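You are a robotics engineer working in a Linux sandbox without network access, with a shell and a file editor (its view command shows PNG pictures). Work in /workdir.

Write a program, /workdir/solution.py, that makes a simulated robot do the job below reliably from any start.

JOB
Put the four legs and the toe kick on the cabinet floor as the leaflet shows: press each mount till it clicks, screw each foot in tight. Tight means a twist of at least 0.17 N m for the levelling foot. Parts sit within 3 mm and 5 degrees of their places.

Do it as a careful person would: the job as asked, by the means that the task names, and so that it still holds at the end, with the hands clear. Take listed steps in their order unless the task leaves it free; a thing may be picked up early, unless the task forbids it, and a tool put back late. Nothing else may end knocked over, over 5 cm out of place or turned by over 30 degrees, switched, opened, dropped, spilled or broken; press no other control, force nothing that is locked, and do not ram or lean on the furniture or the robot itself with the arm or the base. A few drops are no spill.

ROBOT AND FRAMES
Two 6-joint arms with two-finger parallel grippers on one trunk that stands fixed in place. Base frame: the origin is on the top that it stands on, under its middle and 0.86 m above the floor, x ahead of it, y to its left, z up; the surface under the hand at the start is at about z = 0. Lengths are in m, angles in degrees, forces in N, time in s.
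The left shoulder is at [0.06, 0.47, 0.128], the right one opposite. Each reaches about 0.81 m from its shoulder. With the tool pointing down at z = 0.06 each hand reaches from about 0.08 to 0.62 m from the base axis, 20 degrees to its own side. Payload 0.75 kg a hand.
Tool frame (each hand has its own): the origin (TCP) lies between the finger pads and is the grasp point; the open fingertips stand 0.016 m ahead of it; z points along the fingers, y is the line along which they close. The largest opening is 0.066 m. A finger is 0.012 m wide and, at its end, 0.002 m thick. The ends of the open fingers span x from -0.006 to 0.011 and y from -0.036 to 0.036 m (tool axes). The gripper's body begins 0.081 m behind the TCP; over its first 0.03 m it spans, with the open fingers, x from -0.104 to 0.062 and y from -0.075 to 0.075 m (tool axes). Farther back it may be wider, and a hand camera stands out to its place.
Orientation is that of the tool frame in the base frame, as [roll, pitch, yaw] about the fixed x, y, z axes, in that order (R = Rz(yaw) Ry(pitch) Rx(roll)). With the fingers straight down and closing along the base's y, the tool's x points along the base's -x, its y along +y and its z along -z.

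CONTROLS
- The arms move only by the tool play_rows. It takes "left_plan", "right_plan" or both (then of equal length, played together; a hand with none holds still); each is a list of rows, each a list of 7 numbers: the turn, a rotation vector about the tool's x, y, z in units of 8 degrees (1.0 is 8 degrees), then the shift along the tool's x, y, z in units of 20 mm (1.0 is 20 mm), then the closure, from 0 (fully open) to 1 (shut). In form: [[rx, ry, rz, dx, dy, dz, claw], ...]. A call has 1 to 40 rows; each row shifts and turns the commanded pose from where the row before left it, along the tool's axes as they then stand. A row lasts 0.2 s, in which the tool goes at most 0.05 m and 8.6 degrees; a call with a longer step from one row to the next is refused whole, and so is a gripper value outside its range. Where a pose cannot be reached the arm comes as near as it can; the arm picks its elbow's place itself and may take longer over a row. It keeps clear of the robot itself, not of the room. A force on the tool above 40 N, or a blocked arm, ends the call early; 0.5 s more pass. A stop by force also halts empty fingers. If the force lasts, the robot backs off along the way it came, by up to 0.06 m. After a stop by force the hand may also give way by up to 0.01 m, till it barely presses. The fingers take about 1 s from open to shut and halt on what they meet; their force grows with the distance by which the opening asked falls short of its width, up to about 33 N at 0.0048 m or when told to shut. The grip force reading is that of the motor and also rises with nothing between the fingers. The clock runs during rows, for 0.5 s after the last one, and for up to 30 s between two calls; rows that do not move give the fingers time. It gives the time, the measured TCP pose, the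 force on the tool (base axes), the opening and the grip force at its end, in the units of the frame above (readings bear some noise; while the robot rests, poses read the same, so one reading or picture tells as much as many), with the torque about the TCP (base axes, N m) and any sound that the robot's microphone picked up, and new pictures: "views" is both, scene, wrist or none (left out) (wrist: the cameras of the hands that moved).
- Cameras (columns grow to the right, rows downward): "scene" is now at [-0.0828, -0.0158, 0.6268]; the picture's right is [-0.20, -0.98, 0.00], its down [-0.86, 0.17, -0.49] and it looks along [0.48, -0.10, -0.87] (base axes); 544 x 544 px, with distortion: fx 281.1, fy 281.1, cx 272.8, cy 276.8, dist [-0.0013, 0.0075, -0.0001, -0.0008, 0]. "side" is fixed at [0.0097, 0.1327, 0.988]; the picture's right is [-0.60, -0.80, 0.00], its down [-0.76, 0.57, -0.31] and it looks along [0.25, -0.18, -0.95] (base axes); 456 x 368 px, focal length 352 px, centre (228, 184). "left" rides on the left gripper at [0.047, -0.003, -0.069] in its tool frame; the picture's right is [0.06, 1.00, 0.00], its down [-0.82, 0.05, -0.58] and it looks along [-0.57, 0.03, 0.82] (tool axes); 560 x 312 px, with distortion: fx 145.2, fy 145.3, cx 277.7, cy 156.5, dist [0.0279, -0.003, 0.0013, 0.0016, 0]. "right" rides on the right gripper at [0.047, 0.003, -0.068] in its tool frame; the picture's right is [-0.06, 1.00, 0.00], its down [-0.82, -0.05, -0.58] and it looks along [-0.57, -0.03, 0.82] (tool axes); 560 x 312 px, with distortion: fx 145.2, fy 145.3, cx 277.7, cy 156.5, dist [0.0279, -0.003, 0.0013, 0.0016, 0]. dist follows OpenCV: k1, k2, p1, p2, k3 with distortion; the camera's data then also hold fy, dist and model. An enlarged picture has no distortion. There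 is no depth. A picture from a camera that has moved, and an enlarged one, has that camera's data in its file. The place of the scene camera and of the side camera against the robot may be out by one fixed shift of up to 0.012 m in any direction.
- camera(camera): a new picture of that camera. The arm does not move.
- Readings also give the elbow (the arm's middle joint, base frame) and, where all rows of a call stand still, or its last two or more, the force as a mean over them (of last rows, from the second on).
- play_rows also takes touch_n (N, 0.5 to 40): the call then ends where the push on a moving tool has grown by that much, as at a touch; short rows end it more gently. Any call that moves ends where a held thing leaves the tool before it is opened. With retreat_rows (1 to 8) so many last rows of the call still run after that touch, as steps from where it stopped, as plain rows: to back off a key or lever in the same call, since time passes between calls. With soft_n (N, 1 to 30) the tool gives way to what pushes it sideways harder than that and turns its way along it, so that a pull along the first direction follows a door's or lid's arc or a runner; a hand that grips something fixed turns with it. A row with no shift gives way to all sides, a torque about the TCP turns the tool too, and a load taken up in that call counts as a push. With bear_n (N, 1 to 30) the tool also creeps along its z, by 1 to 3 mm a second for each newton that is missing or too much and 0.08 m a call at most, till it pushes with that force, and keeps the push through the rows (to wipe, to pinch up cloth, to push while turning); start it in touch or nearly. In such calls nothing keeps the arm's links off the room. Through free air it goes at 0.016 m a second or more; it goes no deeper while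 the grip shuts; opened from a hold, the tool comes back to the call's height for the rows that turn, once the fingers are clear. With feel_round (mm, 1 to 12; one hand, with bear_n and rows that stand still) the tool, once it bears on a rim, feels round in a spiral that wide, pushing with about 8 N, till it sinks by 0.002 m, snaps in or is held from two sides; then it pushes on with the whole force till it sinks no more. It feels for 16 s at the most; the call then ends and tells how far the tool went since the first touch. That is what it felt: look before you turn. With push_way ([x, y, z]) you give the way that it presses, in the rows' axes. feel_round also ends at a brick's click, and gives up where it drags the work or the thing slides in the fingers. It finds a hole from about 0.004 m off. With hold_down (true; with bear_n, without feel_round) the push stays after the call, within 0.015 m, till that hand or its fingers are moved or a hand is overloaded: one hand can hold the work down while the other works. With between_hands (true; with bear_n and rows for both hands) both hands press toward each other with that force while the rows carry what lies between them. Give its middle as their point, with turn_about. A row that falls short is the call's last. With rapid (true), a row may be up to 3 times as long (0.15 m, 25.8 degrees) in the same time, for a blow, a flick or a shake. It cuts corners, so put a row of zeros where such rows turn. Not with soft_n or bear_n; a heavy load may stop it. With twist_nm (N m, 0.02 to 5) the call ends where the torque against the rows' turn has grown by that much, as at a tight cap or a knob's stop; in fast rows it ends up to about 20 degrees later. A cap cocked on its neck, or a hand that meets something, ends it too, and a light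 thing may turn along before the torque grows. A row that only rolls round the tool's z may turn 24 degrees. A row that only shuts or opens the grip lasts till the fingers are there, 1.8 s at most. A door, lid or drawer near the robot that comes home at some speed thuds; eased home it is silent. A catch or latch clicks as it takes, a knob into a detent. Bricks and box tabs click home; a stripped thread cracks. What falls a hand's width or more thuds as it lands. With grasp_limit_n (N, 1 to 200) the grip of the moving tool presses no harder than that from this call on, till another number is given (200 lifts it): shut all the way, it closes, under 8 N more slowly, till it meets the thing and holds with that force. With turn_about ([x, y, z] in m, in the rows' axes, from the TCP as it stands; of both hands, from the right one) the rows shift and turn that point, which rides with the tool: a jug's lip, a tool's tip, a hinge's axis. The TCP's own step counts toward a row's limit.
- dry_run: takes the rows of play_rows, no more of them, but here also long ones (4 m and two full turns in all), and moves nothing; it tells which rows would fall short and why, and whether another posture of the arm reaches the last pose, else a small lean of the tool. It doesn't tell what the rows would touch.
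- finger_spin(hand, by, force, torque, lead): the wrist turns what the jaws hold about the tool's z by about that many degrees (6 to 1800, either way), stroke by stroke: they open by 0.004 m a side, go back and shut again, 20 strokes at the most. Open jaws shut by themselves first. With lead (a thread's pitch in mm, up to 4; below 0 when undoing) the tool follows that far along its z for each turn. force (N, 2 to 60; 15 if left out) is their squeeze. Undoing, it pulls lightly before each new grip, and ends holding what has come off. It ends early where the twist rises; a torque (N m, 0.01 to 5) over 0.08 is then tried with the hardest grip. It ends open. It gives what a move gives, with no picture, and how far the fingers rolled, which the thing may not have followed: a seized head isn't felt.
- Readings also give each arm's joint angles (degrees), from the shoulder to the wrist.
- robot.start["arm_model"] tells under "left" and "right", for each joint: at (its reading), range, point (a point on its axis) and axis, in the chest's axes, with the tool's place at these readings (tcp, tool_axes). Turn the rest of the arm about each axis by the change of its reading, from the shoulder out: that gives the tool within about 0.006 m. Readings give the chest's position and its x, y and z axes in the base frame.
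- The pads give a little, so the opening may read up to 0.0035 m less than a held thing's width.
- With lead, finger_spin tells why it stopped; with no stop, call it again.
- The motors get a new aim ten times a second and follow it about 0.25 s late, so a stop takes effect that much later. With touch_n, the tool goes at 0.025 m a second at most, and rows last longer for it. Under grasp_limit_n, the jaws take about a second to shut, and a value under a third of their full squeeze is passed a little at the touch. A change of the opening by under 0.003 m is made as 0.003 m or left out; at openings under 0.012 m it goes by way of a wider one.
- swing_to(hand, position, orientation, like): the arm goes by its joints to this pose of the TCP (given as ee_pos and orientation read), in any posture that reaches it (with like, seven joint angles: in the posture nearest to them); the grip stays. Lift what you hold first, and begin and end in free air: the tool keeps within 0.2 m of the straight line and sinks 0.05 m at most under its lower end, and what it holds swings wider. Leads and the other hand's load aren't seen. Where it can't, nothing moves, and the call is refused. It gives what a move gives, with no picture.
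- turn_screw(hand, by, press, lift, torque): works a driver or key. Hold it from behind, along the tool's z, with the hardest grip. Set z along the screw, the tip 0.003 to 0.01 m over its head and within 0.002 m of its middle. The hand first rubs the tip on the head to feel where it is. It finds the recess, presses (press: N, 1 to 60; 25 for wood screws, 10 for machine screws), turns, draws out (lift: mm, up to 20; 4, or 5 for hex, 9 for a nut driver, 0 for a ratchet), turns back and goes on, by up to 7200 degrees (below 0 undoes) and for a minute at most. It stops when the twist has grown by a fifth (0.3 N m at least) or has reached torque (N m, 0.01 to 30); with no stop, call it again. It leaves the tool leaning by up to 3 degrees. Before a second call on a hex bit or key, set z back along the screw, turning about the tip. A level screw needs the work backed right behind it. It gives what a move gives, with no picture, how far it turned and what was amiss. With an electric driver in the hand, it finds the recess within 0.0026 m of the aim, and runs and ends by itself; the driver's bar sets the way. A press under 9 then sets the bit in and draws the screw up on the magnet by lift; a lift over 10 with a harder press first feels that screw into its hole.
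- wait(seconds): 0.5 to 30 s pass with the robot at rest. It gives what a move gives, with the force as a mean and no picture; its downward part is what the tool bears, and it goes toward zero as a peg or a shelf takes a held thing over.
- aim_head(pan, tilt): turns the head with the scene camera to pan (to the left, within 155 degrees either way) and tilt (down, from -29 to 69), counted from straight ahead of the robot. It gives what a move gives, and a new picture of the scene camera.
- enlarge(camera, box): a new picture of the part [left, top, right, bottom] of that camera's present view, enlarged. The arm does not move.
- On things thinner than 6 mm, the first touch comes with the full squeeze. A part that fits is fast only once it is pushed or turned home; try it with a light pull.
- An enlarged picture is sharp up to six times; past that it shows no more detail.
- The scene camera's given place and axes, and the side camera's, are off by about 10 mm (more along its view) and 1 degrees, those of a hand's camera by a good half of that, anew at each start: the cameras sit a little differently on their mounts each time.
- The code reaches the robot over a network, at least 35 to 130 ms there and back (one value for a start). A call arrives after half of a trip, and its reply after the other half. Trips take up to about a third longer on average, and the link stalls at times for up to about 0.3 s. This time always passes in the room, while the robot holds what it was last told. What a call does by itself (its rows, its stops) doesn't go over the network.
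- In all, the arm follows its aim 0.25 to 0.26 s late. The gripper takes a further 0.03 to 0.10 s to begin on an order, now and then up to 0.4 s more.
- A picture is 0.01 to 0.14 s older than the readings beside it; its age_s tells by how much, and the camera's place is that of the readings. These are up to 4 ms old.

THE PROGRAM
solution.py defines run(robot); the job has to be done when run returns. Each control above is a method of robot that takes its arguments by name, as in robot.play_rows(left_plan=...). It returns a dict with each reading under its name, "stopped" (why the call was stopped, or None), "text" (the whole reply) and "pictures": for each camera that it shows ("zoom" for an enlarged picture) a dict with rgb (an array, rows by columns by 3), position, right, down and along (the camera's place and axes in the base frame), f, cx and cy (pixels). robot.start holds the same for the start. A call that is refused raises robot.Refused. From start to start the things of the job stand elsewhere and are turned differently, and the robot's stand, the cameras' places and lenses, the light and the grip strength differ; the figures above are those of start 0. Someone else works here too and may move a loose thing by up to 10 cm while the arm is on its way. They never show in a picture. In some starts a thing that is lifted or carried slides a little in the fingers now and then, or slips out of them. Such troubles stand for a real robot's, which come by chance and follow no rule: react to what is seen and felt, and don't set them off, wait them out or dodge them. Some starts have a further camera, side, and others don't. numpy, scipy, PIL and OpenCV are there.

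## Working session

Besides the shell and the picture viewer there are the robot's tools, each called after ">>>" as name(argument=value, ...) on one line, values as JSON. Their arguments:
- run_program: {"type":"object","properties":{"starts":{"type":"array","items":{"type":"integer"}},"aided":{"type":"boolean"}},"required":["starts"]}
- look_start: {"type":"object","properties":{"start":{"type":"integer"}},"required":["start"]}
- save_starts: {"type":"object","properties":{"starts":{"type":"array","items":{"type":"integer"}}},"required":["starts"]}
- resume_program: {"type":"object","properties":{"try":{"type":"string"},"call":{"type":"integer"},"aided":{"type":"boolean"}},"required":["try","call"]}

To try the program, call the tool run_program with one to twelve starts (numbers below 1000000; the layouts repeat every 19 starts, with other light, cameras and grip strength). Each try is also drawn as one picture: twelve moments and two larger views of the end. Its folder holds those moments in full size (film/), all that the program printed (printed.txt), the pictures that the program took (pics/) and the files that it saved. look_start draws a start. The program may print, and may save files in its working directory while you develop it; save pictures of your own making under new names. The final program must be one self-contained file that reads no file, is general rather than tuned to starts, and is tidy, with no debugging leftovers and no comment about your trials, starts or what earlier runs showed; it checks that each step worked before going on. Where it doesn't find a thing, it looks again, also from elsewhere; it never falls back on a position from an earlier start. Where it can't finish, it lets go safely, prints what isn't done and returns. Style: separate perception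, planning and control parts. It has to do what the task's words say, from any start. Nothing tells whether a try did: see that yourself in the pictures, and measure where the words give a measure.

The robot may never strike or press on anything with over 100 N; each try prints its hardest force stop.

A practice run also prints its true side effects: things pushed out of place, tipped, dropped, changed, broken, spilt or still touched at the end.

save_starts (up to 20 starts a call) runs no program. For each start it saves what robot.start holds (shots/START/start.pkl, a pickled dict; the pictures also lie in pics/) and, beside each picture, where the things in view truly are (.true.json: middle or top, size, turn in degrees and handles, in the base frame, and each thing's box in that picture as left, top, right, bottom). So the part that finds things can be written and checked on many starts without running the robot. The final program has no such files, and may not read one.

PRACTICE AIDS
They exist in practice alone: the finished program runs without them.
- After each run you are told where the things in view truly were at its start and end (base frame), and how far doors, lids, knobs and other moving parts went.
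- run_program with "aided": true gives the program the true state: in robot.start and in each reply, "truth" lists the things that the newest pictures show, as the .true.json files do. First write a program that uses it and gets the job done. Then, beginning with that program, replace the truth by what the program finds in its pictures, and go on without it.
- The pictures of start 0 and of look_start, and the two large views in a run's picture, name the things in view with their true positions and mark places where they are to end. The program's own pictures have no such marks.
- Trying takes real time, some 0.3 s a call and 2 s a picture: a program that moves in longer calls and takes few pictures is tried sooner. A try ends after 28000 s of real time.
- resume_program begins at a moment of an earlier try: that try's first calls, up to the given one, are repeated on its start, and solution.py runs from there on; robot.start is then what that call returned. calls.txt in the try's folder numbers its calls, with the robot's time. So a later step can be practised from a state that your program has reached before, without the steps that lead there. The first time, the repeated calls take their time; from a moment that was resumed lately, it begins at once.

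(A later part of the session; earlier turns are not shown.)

```bash
cd /workdir && cmp solution.py solution_043.py && echo same && wc solution.py && ls
```

```text
same
  2340  13515 116554 solution.py
__pycache__
a1.txt
a2.txt
a_new.txt
a_old.txt
all8.sh
build.py
cal1.py
cal1.txt
cal2.py
cal3.py
cal4.py
cal_0.pkl
cal_11.pkl
cal_4.pkl
core.py
dev.py
devrun.py
e1.py
e10.py
e11.py
e12.py
e13.py
e14.py
e15.py
e2.py
e3.py
e4.py
e5.py
e6.py
e7.py
e8.py
e9.py
ed.py
exp1.py
final.py
footlog.py
ghosts.pkl
kicklog.py
lay
lay_old
lg.sh
lib.py
locs.py
look1.py
look2.py
looseset.pkl
lst.py
mkset.py
mont.py
mos.pkl
ovs.py
pics
pp.py
presslog.py
runs
servo.pkl
shots
solution.py
solution_043.py
solution_dev.py
src
src_028
src_029
src_031
src_032
src_033
src_034
src_039
src_042
src_043
srv.py
srv2.py
srv3.py
st_cal11.pkl
st_f1.pkl
st_f2.pkl
st_h0.pkl
st_h1.pkl
st_k0.pkl
st_m1.pkl
st_m2.pkl
st_t1.pkl
start0
survey.py
t1.py
t10.py
t11.py
t12.py
t13.py
t14.py
t15.py
t16.py
t2.py
t20.py
t21.py
t22.py
t23.py
t24.py
t25.py
t26.py
t27.py
t28.py
t28_0.pkl
t28_1.pkl
t28_2.pkl
t28_3.pkl
t28_4.pkl
t29.py
t3.py
t30.py
t31.py
t32.py
t33.py
t34.py
t35.py
t4.py
t5.py
t6.py
t7.py
t8.py
t9.py
tr.py
v1.py
v2.py
v3.py
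v4.py
view
vis.py
```

```bash
cd /workdir && wc src/* && awk 'length>120' solution.py | wc -l && ls runs | tail -30
```

```text
   123    406   3309 src/10_geometry.py
   323   1955  15762 src/20_shapes.py
    77    435   3685 src/30_kinematics.py
   185   1189   9873 src/40_edges.py
   257   1670  14638 src/50_finding.py
   317   1877  16484 src/55_eyes.py
   371   2576  20889 src/60_planning.py
   243   1343  11355 src/70_arm.py
   444   2064  20559 src/80_job.py
  2340  13515 116554 total
13
039_start75
039_start85
039_start91
039_start94
040_start75
041_start75
042_start104
042_start110
042_start41
042_start48
042_start50
042_start51
042_start55
042_start58
042_start61
042_start63
042_start75
042_start94
043_start200
043_start201
043_start202
043_start203
043_start204
043_start205
043_start206
043_start207
043_start208
043_start209
043_start210
043_start211
```

```bash
cd /workdir && cat src/80_job.py
```

```text
# ----------------------------------------------------------------------------
# Control: the steps of the job
# ----------------------------------------------------------------------------

TIGHT, PITCH, STUCK = 0.22, 0.003, 11
# The hardest push while the fingers hold a part, and how deep it has to be in before they let go.
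PRESSES = {MOUNT: (27, 0.003), TUBE: (27, 0.004), KICK: (10, 0.012), FOOT: (9, 0.006)}


class Job:
    """Fits the parts in the leaflet's order and checks each step."""

    def __init__(self, robot):
        self.failures = Trouble, robot.Refused
        self.arms = {side: Arm(robot, side) for side in SIDES}
        self.table = Table()
        self.eyes = Eyes(robot, self.table)
        self.planner = Planner(self.table, self.arms)
        self.calibrated = set()
        self.attempt = Move()
        self.fumbles = 0

    def run(self):
        self.work()
        self.leave()
        for shape in FITTINGS:
            left = len(set(self.table.seats(shape)) - self.table.home)
            print(f'{shape.name}: ' + (f'{left} not fitted' if left else 'done'))

    def work(self):
        """Takes step after step. The table is looked over for each kind of part, after each trouble and at the end."""
        looked_for, most = [], 0
        for _ in range(120):
            shape, self.attempt = self.table.due(), Move()
            try:
                if looked_for != [shape]:
                    self.take_stock(shape)
                    looked_for = [shape]
                elif shape is None:
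                    return
                else:
                    self.next_step(shape)
            except self.failures as trouble:
                print(f'Trouble: {trouble}.')
                looked_for, self.fumbles = [], self.fumbles + 1
                self.planner.failed.append(self.attempt)
                self.back_off()
            if len(self.table.home) > most:
                most, self.planner.failed = len(self.table.home), []
            if len(self.planner.failed) > 10:
                return

    def next_step(self, shape):
        table = self.table
        free = [seat for seat in table.seats(shape) if seat not in table.placed]
        unfinished = [seat for seat in table.seats(shape) if seat in table.placed and seat not in table.home]
        track = self.planner.panel_track() if shape is MOUNT else []
        if track:
            free = [seat for seat in free if self.planner.margins(table.mouths(seat)).min() > 0]
        if table.held:
            side, held = next(iter(table.held.items()))
            self.deliver(self.arms[side], free if held.shape is shape and self.fumbles < 3 else [])
        elif unfinished:
            {TUBE: self.twist_home, FOOT: self.screw_in}.get(shape, self.press_home)(unfinished[0])
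        elif track and table.home and (not free or len(table.home) > 1):
            blocking = [body for body in table.loose if body.shape is not KICK and clearance(body.points, track) < 0]
            if blocking:
                self.pick(blocking[:1], [])
            else:
                self.shift_panel()
        else:
            self.pick([body for body in table.loose if body.shape is shape], free)

    def take_stock(self, shape):
        """Looks the table over, and with the hand cameras too if a part that is needed next is missing."""
        for arm in self.arms.values():
            self.park(arm)
        self.eyes.survey()
        for arm in self.arms.values():
            if arm.side not in self.calibrated:
                self.calibrate(arm)
        for arm in self.arms.values():
            for pose in self.planner.table_views(arm.side):
                counted = *self.table.loose, *self.table.held.values(), *self.table.placed
                if shape and sum(thing.shape is shape for thing in counted) < FITTINGS[shape].count:
                    self.go(arm, pose)
                    self.eyes.survey_from(arm)

    def calibrate(self, arm):
        """Finds how the arm and its camera truly stand, from looks at the panel."""
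        looks = []
        for joints in list(self.planner.panel_views(arm.side)):
            self.take_posture(arm, joints)
            looks.append((arm.joints, self.eyes.panel_pictures(arm)))
        if not self.eyes.calibrate(arm, looks):
            raise Trouble(f'the {arm.side} arm could not be calibrated')
        self.calibrated.add(arm.side)

    def park(self, arm):
        joints = self.planner.parked(arm.side)
        if abs(joints - arm.joints).max() > rad(5):
            self.sweep(arm, joints)

    def take_posture(self, arm, joints):
        for other in self.arms.values():
            if other is not arm:
                self.park(other)
        self.sweep(arm, joints)

    def sweep(self, arm, joints):
        arrived = joints is not None and arm.sweep(joints, self.planner.bump(arm.side, joints))
        self.check_hold(arm)
        if not arrived:
            raise Trouble(f'the {arm.side} arm did not get where it should')

    def go(self, arm, pose):
        self.take_posture(arm, arm.model.joints(pose))

    def withdraw(self, arm, way):
        """Moves the tool straight by the offset, or by as much of it as the arm can reach."""
        for share in (1, 0.75, 0.5, 0.3):
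            pose = shifted(arm.pose, share * way)
            if arm.model.joints(pose) is not None:
                arm.line(pose)
                return

    def check_hold(self, arm):
        held = self.table.held.get(arm.side)
        if held and not arm.holds(held.shape):
            del self.table.held[arm.side]
            raise Trouble(f'the {held.shape.name} is not in the fingers')

    def close_in(self, arm, pose, way=0.035):
        """Brings the open hand to a pose along its fingers."""
        if not arm.approach(pose, -way * pose[:3, 2], 3, arm.accuracy):
            raise Trouble('the hand met something on its way')

    def let_go(self, arm, opening):
        arm.relax()
        arm.grip(opening)
        self.table.held.pop(arm.side, None)
        self.withdraw(arm, -0.055 * arm.pose[:3, 2])

    def choose(self, bodies, seats):
        """Chooses one of the bodies and a grasp that suits the seats, and measures it from there."""
        if not bodies:
            raise Trouble('a part cannot be found')
        move, last = self.planner.pick(bodies, seats), Move()
        body = move.aim[0] if move.cost < np.inf else bodies[self.fumbles % len(bodies)]
        if body.shape is not KICK and (move.cost == np.inf or tilt_of(body.pose) > 13 or self.table.misses(body)):
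            view = self.attempt = self.planner.end_view(body)
            if view.cost == np.inf:
                self.table.dismiss(body)
            self.go(self.arms[view.side], view.pose)
            self.eyes.inspect(self.arms[view.side], body)
            move = self.planner.pick([body], seats)
        for looks in range(4):
            if self.table.adopt(body):
                raise Trouble(f'the {body.shape.name} is in a seat already')
            if move.cost == np.inf:
                if body.shape is KICK:
                    self.table.dismiss(body)
                raise Trouble(f'no grasp of the {body.shape.name} was found')
            self.attempt = move
            if looks == 3 or move.side == last.side and norm(
                    difference(move.pose, last.pose) / np.repeat([0.025, 0.8], 3)) < 1:
                return move
            arm, last = self.arms[move.side], move
            arm.set_opening(move.opening)
            self.go(arm, self.planner.hover(arm.side, move.pose, move.opening))
            self.eyes.look_at_loose(arm, body)
            move = self.planner.pick([body], seats)

    def pick(self, bodies, seats):
        move = self.choose(bodies, seats)
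        arm, (body, held) = self.arms[move.side], move.aim
        arm.set_opening(move.opening)
        self.go(arm, backed(move.pose, 0.035))
        before = body.place
        self.eyes.look_at_loose(arm, body)
        if norm(body.place - before) > 0.006:
            raise Trouble(f'the {body.shape.name} has moved')
        self.close_in(arm, shifted(move.pose, body.place - before))
        arm.grip(0)
        if not arm.holds(body.shape):
            arm.grip(move.opening)
            raise Trouble(f'the fingers missed the {body.shape.name}')
        body.pose = arm.pose @ held.pose
        if not self.work_loose(arm, body):
            arm.relax()
            arm.grip(move.opening)
            raise Trouble(f'the {body.shape.name} sticks')
        self.table.loose.remove(body)
        self.table.held[arm.side], self.fumbles = held, 0
        self.withdraw(arm, 0.045 * UP)
        self.check_hold(arm)
        self.eyes.look_in_hand(arm)

    def work_loose(self, arm, body):
        """Lifts a gripped part a little, and draws it out slowly if it is pinched; tells whether it came.

        One that leans in its holder is set upright first."""
        start = arm.pose
        if 2 < tilt_of(body.pose) < 13:
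            stem = apply(body.pose, -0.008 * UP)
            start = frame(aligning(body.axis, UP), stem + 0.002 * UP) @ shifted(start, -stem)
            arm.line(start)
        arm.line(raised(start, 0.015))
        if arm.push_force < -STUCK and body.shape is not KICK:
            return arm.pull(15, start[2, 3] + 0.02 - arm.pose[2, 3])
        return True

    def deliver(self, arm, seats):
        self.check_hold(arm)
        move = self.attempt = self.planner.put(arm.side, seats)
        if move.cost == np.inf:
            raise Trouble(f'there is no way to put the {self.table.held[arm.side].shape.name} down')
        (self.set_down if move.aim is None else self.insert)(arm, move)

    def set_down(self, arm, move):
        held = self.table.held[arm.side]
        rest = move.pose @ held.pose
        self.go(arm, raised(move.pose, 0.045))
        self.eyes.look_in_hand(arm)
        pose = self.tool_pose(arm, rest)
        if not arm.approach(raised(pose, 0.004), 0.04 * UP, 3, 0.003):
            raise Trouble('the hand met something on its way')
        arm.press(pose, 5)
        self.table.loose.append(held.moved(arm.pose))
        self.let_go(arm, move.opening)

    def tool_pose(self, arm, target):
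        """The tool's pose that brings the held part to the target, a round part with the least turn."""
        held = self.table.held[arm.side]
        now = arm.pose @ held.pose
        turn = target[:3, :3] if held.shape is KICK else aligning(now[:3, 2], target[:3, 2]) @ now[:3, :3]
        return frame(turn, target[:3, 3]) @ inverse(held.pose)

    def line_up(self, arm, seat, pose):
        """Measures the held part and its seat, and brings it just over the mouth; returns the tool's pose at home."""
        table, travel = self.table, FITTINGS[seat.shape].travel
        self.go(arm, self.planner.lookout(arm.side, pose, seat))
        seen = [self.eyes.look_at_panel(arm, table.mouths(seat) if seat.shape is MOUNT else ())]
        seen += [self.eyes.look_at_placed(arm, below) for below in table.supports(seat)]
        if not (any(seen) if seat.shape is KICK or self.fumbles else seen[-1]):
            raise Trouble(f'the seat of the {seat.shape.name} cannot be made out')
        if not self.eyes.look_in_hand(arm):
            raise Trouble(f'the {seat.shape.name} cannot be made out in the hand')
        self.go(arm, raised(self.tool_pose(arm, table.target(seat)), travel + 0.016))
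        self.eyes.look_in_hand(arm)
        pose = self.tool_pose(arm, table.target(seat))
        arm.approach(raised(pose, travel + 0.004), 0.012 * UP, 2, 0.0006)
        self.check_hold(arm)
        return pose

    def insert(self, arm, move):
        """Puts the held part into its seat and pushes it down."""
        table, seat, pose = self.table, move.aim, move.pose
        shape, travel, (force, depth) = seat.shape, FITTINGS[seat.shape].travel, PRESSES[seat.shape]
        if shape is TUBE:  # A hard push from a leaning tool would wedge it.
            force = np.interp(180 - tilt_of(pose), [25, 40], [force, 12])
        for again in range(3):
            pose, target = self.line_up(arm, seat, pose), table.target(seat)
            arm.heard = ''
            if shape is KICK or again:
                arm.wriggle(raised(pose, travel - (0.006 if shape is KICK else 0.003)))
            arm.press(pose, force, lambda: 'snap' in arm.heard, target[:3, 3] if shape is TUBE else None)
            lowest = arm.pose[2, 3]
            arm.relax()
            self.eyes.look_in_hand(arm)
            placed = raised(arm.pose, min(0, lowest + 0.001 - arm.pose[2, 3])) @ table.held[arm.side].pose
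            if placed[2, 3] - target[2, 3] < travel - depth or not arm.holds(shape):
                break
            self.withdraw(arm, (travel + 0.015) * UP)
        else:
            raise Trouble(f'the {shape.name} would not go in')
        table.placed[seat] = inverse(table.panel.pose) @ placed
        self.let_go(arm, move.opening)
        self.check_seat(arm, seat)
        if table.standing_out(seat) < 0.0018 and shape is not FOOT and (shape is not MOUNT or 'snap' in arm.heard):
            table.home.add(seat)

    def check_seat(self, arm, seat):
        self.eyes.look_at_panel(arm)
        if not self.eyes.look_at_placed(arm, seat):
            self.table.unseen[seat] += 1
            raise Trouble(f'the {seat.shape.name} is not in its seat')
        del self.table.unseen[seat]

    def check_home(self, arm, seat):
        self.check_seat(arm, seat)
        if self.table.standing_out(seat) > 0.0022:
            raise Trouble(f'the {seat.shape.name} does not go down')
        self.table.home.add(seat)

    def press_home(self, seat):
        """Presses a placed part down with the shut fingers, the toe kick toward its higher end."""
        top = grasp(seat.shape, 0)[:3, 3] * [1, 1, 0] + (seat.shape.half + FINGERTIP + 0.004) * UP
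        if seat.shape is KICK:
            top[0] = np.clip(2 * self.table.placed[seat][2, 0], -0.08, 0.08)
        move = self.attempt = self.planner.from_above(seat, frame(None, top), 0)
        if move.cost == np.inf:
            raise Trouble(f'no arm can press on the {seat.shape.name}')
        arm = self.arms[move.side]
        arm.set_opening(0.04)
        self.go(arm, self.planner.hover(arm.side, move.pose, 0.04))
        self.check_seat(arm, seat)
        place = apply(self.table.part(seat).pose, top)
        pose = frame(move.pose[:3, :3], place - 0.0025 * move.pose[:3, 0])
        arm.grip(0)
        self.go(arm, backed(pose, 0.02))
        self.close_in(arm, pose, 0.02)
        arm.heard = ''
        arm.press(raised(pose, -0.025 - self.table.standing_out(seat)), 15 if seat.shape is KICK else 30,
                  lambda: 'snap' in arm.heard)
        arm.relax()
        self.withdraw(arm, 0.06 * UP)
        arm.grip(0.04)
        self.check_home(arm, seat)

    def grip_placed(self, seat, move):
        """Measures a placed round part and grips it from above; returns the arm."""
        arm, self.attempt = self.arms[move.side], move
        arm.set_opening(move.opening)
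        self.go(arm, self.planner.hover(arm.side, move.pose, move.opening))
        self.check_seat(arm, seat)
        pose = frame(move.pose[:3, :3], apply(self.table.part(seat).pose, grasp(seat.shape, 0)[:3, 3]))
        self.go(arm, backed(pose, 0.035))
        self.close_in(arm, pose)
        arm.grip(0)
        if not arm.holds(seat.shape):
            arm.grip(move.opening)
            raise Trouble(f'the fingers missed the {seat.shape.name}')
        return arm

    def twist_home(self, seat):
        """Grips a tube that has stuck on its way down, sets it upright and twists it home."""
        move = self.planner.from_above(seat, grasp(TUBE, 0), FITTINGS[TUBE].width)
        if move.cost == np.inf:
            raise Trouble('no arm can reach the tube in its mount')
        arm, target = self.grip_placed(seat, move), self.table.target(seat)
        pose = frame(move.pose[:3, :3], target[:3, 3] + grasp(TUBE, 0)[:3, 3])
        arm.settle(raised(pose, arm.pose[2, 3] - pose[2, 3]), UP, 0.0006)
        arm.press(pose, PRESSES[TUBE][0], pivot=target[:3, 3])
        self.let_go(arm, move.opening)
        self.check_home(arm, seat)

    def screw_in(self, seat):
        """Turns a foot, stroke by stroke, until it is down and has twice withstood the twist.

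        A push down, and at the end a little sideways, keeps the tube from turning along."""
        table = self.table
        side, first, stroke = self.planner.stroke(seat)
        arm = self.arms[side]
        arm.set_opening(FULL_GAP)
        self.go(arm, self.planner.hover(side, self.planner.on_foot(side, seat, first), FULL_GAP))
        self.check_seat(arm, seat)
        if table.lean(seat) > 2.5:
            self.straighten(arm, seat, first)
        self.reach_foot(arm, seat, first)
        sideways = self.planner.firm_way(side, seat)
        stops, stalls = 0, 0
        while stops < 2:
            height = table.standing_out(seat)
            last = height < 0.0032 or stalls > 0
            turn = min(stroke, 45 if stops else max(0, height) / PITCH * 360 + 100)
            arm.grip(0)
            if not arm.holds(FOOT) or stalls > 8:
                arm.grip(FULL_GAP)
                raise Trouble('the foot does not get tight')
            arm.push(last * min(5 + 1.3 * stalls, 9) * sideways - (22 if last else 16) * UP)
            stopped = not arm.roll(turn, 11 if last else 20, twist_nm=TIGHT)
            arm.relax()
            arm.grip(FULL_GAP)
            arm.roll(deg(first - arm.joints[5]))
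            self.check_seat(arm, seat)
            stops = stops + 1 if stopped and table.standing_out(seat) < 0.0015 else 0
            stalls += not stops and height - table.standing_out(seat) < 0.5 * PITCH * turn / 360
            if stops < 2:
                arm.settle(self.planner.on_foot(side, seat, first), UP, 0.001, 3)
        self.withdraw(arm, 0.05 * UP)
        self.check_seat(arm, seat)
        for _ in range(2):
            if table.lean(seat) > 1.4:
                self.straighten(arm, seat, first)
        if table.lean(seat) > 2:
            raise Trouble('the leg leans')
        table.home.add(seat)

    def reach_foot(self, arm, seat, roll):
        pose = self.planner.on_foot(arm.side, seat, roll)
        self.go(arm, backed(pose, 0.025))
        self.close_in(arm, pose, 0.025)

    def straighten(self, arm, seat, roll):
        """Takes a leaning leg by its foot, sets it upright and presses it down with a little turn."""
        self.reach_foot(arm, seat, roll)
        arm.grip(0)
        arm.settle(shifted(arm.pose, 0.07 * (UP - self.table.part(seat).axis)), UP, 0.0007)
        arm.push(-22 * UP)
        arm.roll(30, 11, twist_nm=TIGHT)
        self.let_go(arm, FULL_GAP)
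        self.check_seat(arm, seat)

    def shift_panel(self):
        """Drags the panel by a mount that is home."""
        shift = self.planner.panel_shift()
        moves = [self.planner.from_above(seat, grasp(MOUNT, 0), FITTINGS[MOUNT].width)._replace(aim=seat)
                 for seat in self.table.home]
        move = cheapest(move._replace(cost=move.cost + self.planner.strain(move.side, shifted(move.pose, shift)))
                        for move in moves if move.side)
        if move.cost == np.inf:
            raise Trouble('no arm can shift the cabinet floor')
        arm = self.grip_placed(move.aim, move)
        pose = arm.pose
        for share in (0.25, 0.5, 0.75, 1, 1):
            if not arm.line(shifted(pose, share * shift), 0.005):
                break
        self.table.panel.pose = shifted(self.table.panel.pose, (arm.pose[:3, 3] - pose[:3, 3]) * [1, 1, 0])
        self.let_go(arm, move.opening)
        self.take_stock(MOUNT)

    def back_off(self):
        """Gets the hands clear after a trouble."""
        for arm in self.arms.values():
            with suppress(Trouble):
                self.check_hold(arm)
            if arm.pose[2, 3] < 0.2:
                arm.relax()
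                self.withdraw(arm, 0.05 * (UP if arm.side in self.table.held else -arm.pose[:3, 2]))

    def leave(self):
        """Sets down what the hands still hold and takes them clear."""
        for arm in self.arms.values():
            try:
                if arm.side in self.table.held:
                    self.deliver(arm, [])
                self.park(arm)
            except self.failures as trouble:
                print(f'The {arm.side} hand is not clear: {trouble}.')


def run(robot):
    Job(robot).run()
```

```bash
cd /workdir && cat footlog.py; export OMP_NUM_THREADS=1; for r in 042_start75 042_start63 042_start41; do echo == $r; python footlog.py $r | tail -12; done
```

```text
# per foot: rel yaw (foot - tube) history, deg to go = (drop-in rel - rel) with sign
import devrun,glob,sys,numpy as np
from devrun import *
for run in sys.argv[1:]:
  H={}
  for f in sorted(glob.glob('runs/%s/ov/*_foot.pkl'%run)):
    D=load(f); T=D['truth']
    if not T or D['who']!='at_placed': continue
    for t in T:
        if 'foot' in t['name'] and .11<t['centre'][2]<.126 and norm(np.array(t['centre'][:2])-D['pose'][:2,3])<.03:
            y=[u['yaw'] for u in T if 'tube' in u['name'] and norm(np.array(u['centre'][:2])-t['centre'][:2])<.02]
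            key=min([k for k in H if norm(np.array(k)-t['centre'][:2])<.04],default=tuple(t['centre'][:2]))
            if y: H.setdefault(key,[]).append((int(f[-13:-9]),(t['yaw']-y[0])%360,t['centre'][2]*1000,D['pose'][2,3]*1000,y[0]))
  for k,h in H.items():
    r0=h[0][1]; out=[]
    for n,r,z,zs,y in h:
        a=(r-r0+180)%360-180; a+=360*round(((z-114)*120-a)/360); s='%d(%.1f)'%(a,zs-114)
        if not out or out[-1].split('(')[0]!=s.split('(')[0] or 1: out.append(s)
    print(run[4:],h[0][0],'to go:',' '.join(out[1:]))
== 042_start75
start75 603 to go: 1080(8.1) 755(5.9) 431(3.2) 110(0.3) 14(-0.6) 5(-0.4) 5(-0.7) 2(-0.6) 0(-0.8) 0(-0.8)
start75 726 to go: 1080(9.2) 755(6.8) 428(4.0) 105(1.3) 15(0.6) 14(0.6) 0(0.2) 3(0.4) 1(0.4) 1(0.0)
start75 850 to go: 1080(9.4) 790(7.2) 463(4.2) 146(1.7) 17(0.4) 4(0.7) -1(-0.1) -1(0.4)
start75 978 to go: 1080(8.4) 752(6.2) 427(3.3) 106(0.8) 14(0.2) 0(-0.1) -1(-0.2) 1(-0.2) 0(-0.0) 0(-0.2)
== 042_start63
start63 538 to go: 1080(8.6) 753(5.9) 430(3.0) 104(0.4) 15(-0.5) 0(-0.5) 0(-0.5) 0(-0.8)
start63 654 to go: 1080(9.2) 754(6.6) 526(4.6) 201(2.3) 20(0.4) 16(0.4) 0(0.2) 0(0.3) 0(0.1) 0(0.4) 0(0.5)
start63 790 to go: 1080(9.2) 752(6.4) 423(4.2) 93(1.3) 6(0.5) 0(0.6) 0(0.6)
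start63 888 to go: 1080(9.5) 752(6.9) 427(4.2) 105(1.4) 20(0.5) 2(0.5) 0(0.7) 0(0.5)
== 042_start41
start41 492 to go: 1080(8.9) 752(6.3) 429(3.8) 108(1.2) 15(0.4) 0(0.4) 0(0.5) 0(-0.1)
start41 600 to go: 1080(9.2) 751(6.7) 423(4.2) 94(1.5) 10(0.6) 2(0.9) 4(1.1) 4(1.0)
start41 703 to go: 1080(9.3) 751(6.6) 426(3.9) 102(1.4) 1(0.2) -12(0.0) -16(0.3) -15(0.2) -15(-0.2)
start41 859 to go: 1080(9.1) 757(6.7) 438(3.9) 111(1.2) 20(0.4) 6(0.3) 1(0.1) 1(0.3)
```

```bash
cd /workdir && export OMP_NUM_THREADS=1; python footlog.py $(ls runs | grep ^042_) | sed 's/([^)]*)//g' | awk '{printf "%s %s :", $1,$2; for(i=NF-5;i<=NF;i++) printf " %s",$i; print ""}'
```

```text
start104 802 : 95 -1 1 1 0 0
start104 934 : 106 19 14 5 4 4
start104 1048 : 19 2 1 1 1 1
start104 1180 : 753 429 104 0 -1 -1
start110 499 : 106 21 15 0 0 0
start110 613 : 431 105 2 -8 -14 -14
start110 714 : 751 423 93 7 1 1
start110 829 : 109 15 15 1 1 1
start41 492 : 429 108 15 0 0 0
start41 600 : 423 94 10 2 4 4
start41 703 : 102 1 -12 -16 -15 -15
start41 859 : 438 111 20 6 1 1
start50 499 : 423 95 6 0 2 2
start50 604 : 18 10 6 -1 0 0
start50 731 : 17 0 0 0 0 0
start50 851 : 185 18 16 0 -1 -1
start51 609 : 429 103 16 8 0 0
start51 714 : 20 19 9 0 0 0
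start51 836 : 435 107 -2 -8 -13 -13
start51 943 : 429 104 18 0 0 0
start55 582 : 492 168 2 -11 -16 -16
start55 693 : 103 12 12 0 0 0
start55 811 : 125 20 14 0 1 1
start55 928 : -17 -17 -17 -16 -16 -16
start58 542 : 92 -7 -17 -13 -14 -14
start58 655 : 751 423 95 9 4 4
start58 753 : 106 16 17 0 0 0
start58 872 : 759 530 202 7 0 0
start61 507 : 428 105 18 3 3 3
start61 606 : 751 423 94 7 0 0
start61 705 : 104 16 16 2 0 0
start61 827 : 105 -1 -1 -10 -15 -15
start63 538 : 430 104 15 0 0 0
start63 654 : 16 0 0 0 0 0
start63 790 : 752 423 93 6 0 0
start63 888 : 427 105 20 2 0 0
start75 603 : 14 5 5 2 0 0
start75 726 : 15 14 0 3 1 1
start75 850 : 463 146 17 4 -1 -1
start75 978 : 14 0 -1 1 0 0
start94 602 : 431 109 7 0 1 1
start94 705 : 433 108 18 0 0 0
start94 801 : 17 17 8 1 0 0
start94 937 : 110 20 10 0 0 0
```

```bash
cd /workdir && ls runs/043_start200 runs/043_start200/film; cat runs/043_start200/printed.txt; ls runs/043_start200/*.txt runs/043_start200/*.json 2>/dev/null; tail -3 runs/043_start200/calls.txt
```

```text
runs/043_start200:
calls.txt
film
film.png
pics
printed.txt
solution.py

runs/043_start200/film:
00_0s.png
01_63s.png
02_121s.png
03_174s.png
04_284s.png
05_374s.png
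06_572s.png
07_770s.png
08_951s.png
09_1112s.png
10_1368s.png
11_1449s.png
mount: done
tube: done
toe kick: done
foot: done
runs/043_start200/calls.txt
runs/043_start200/printed.txt
1052 1449.0 s enlarge
1053 1449.1 s enlarge
1054 1449.2 s enlarge
```

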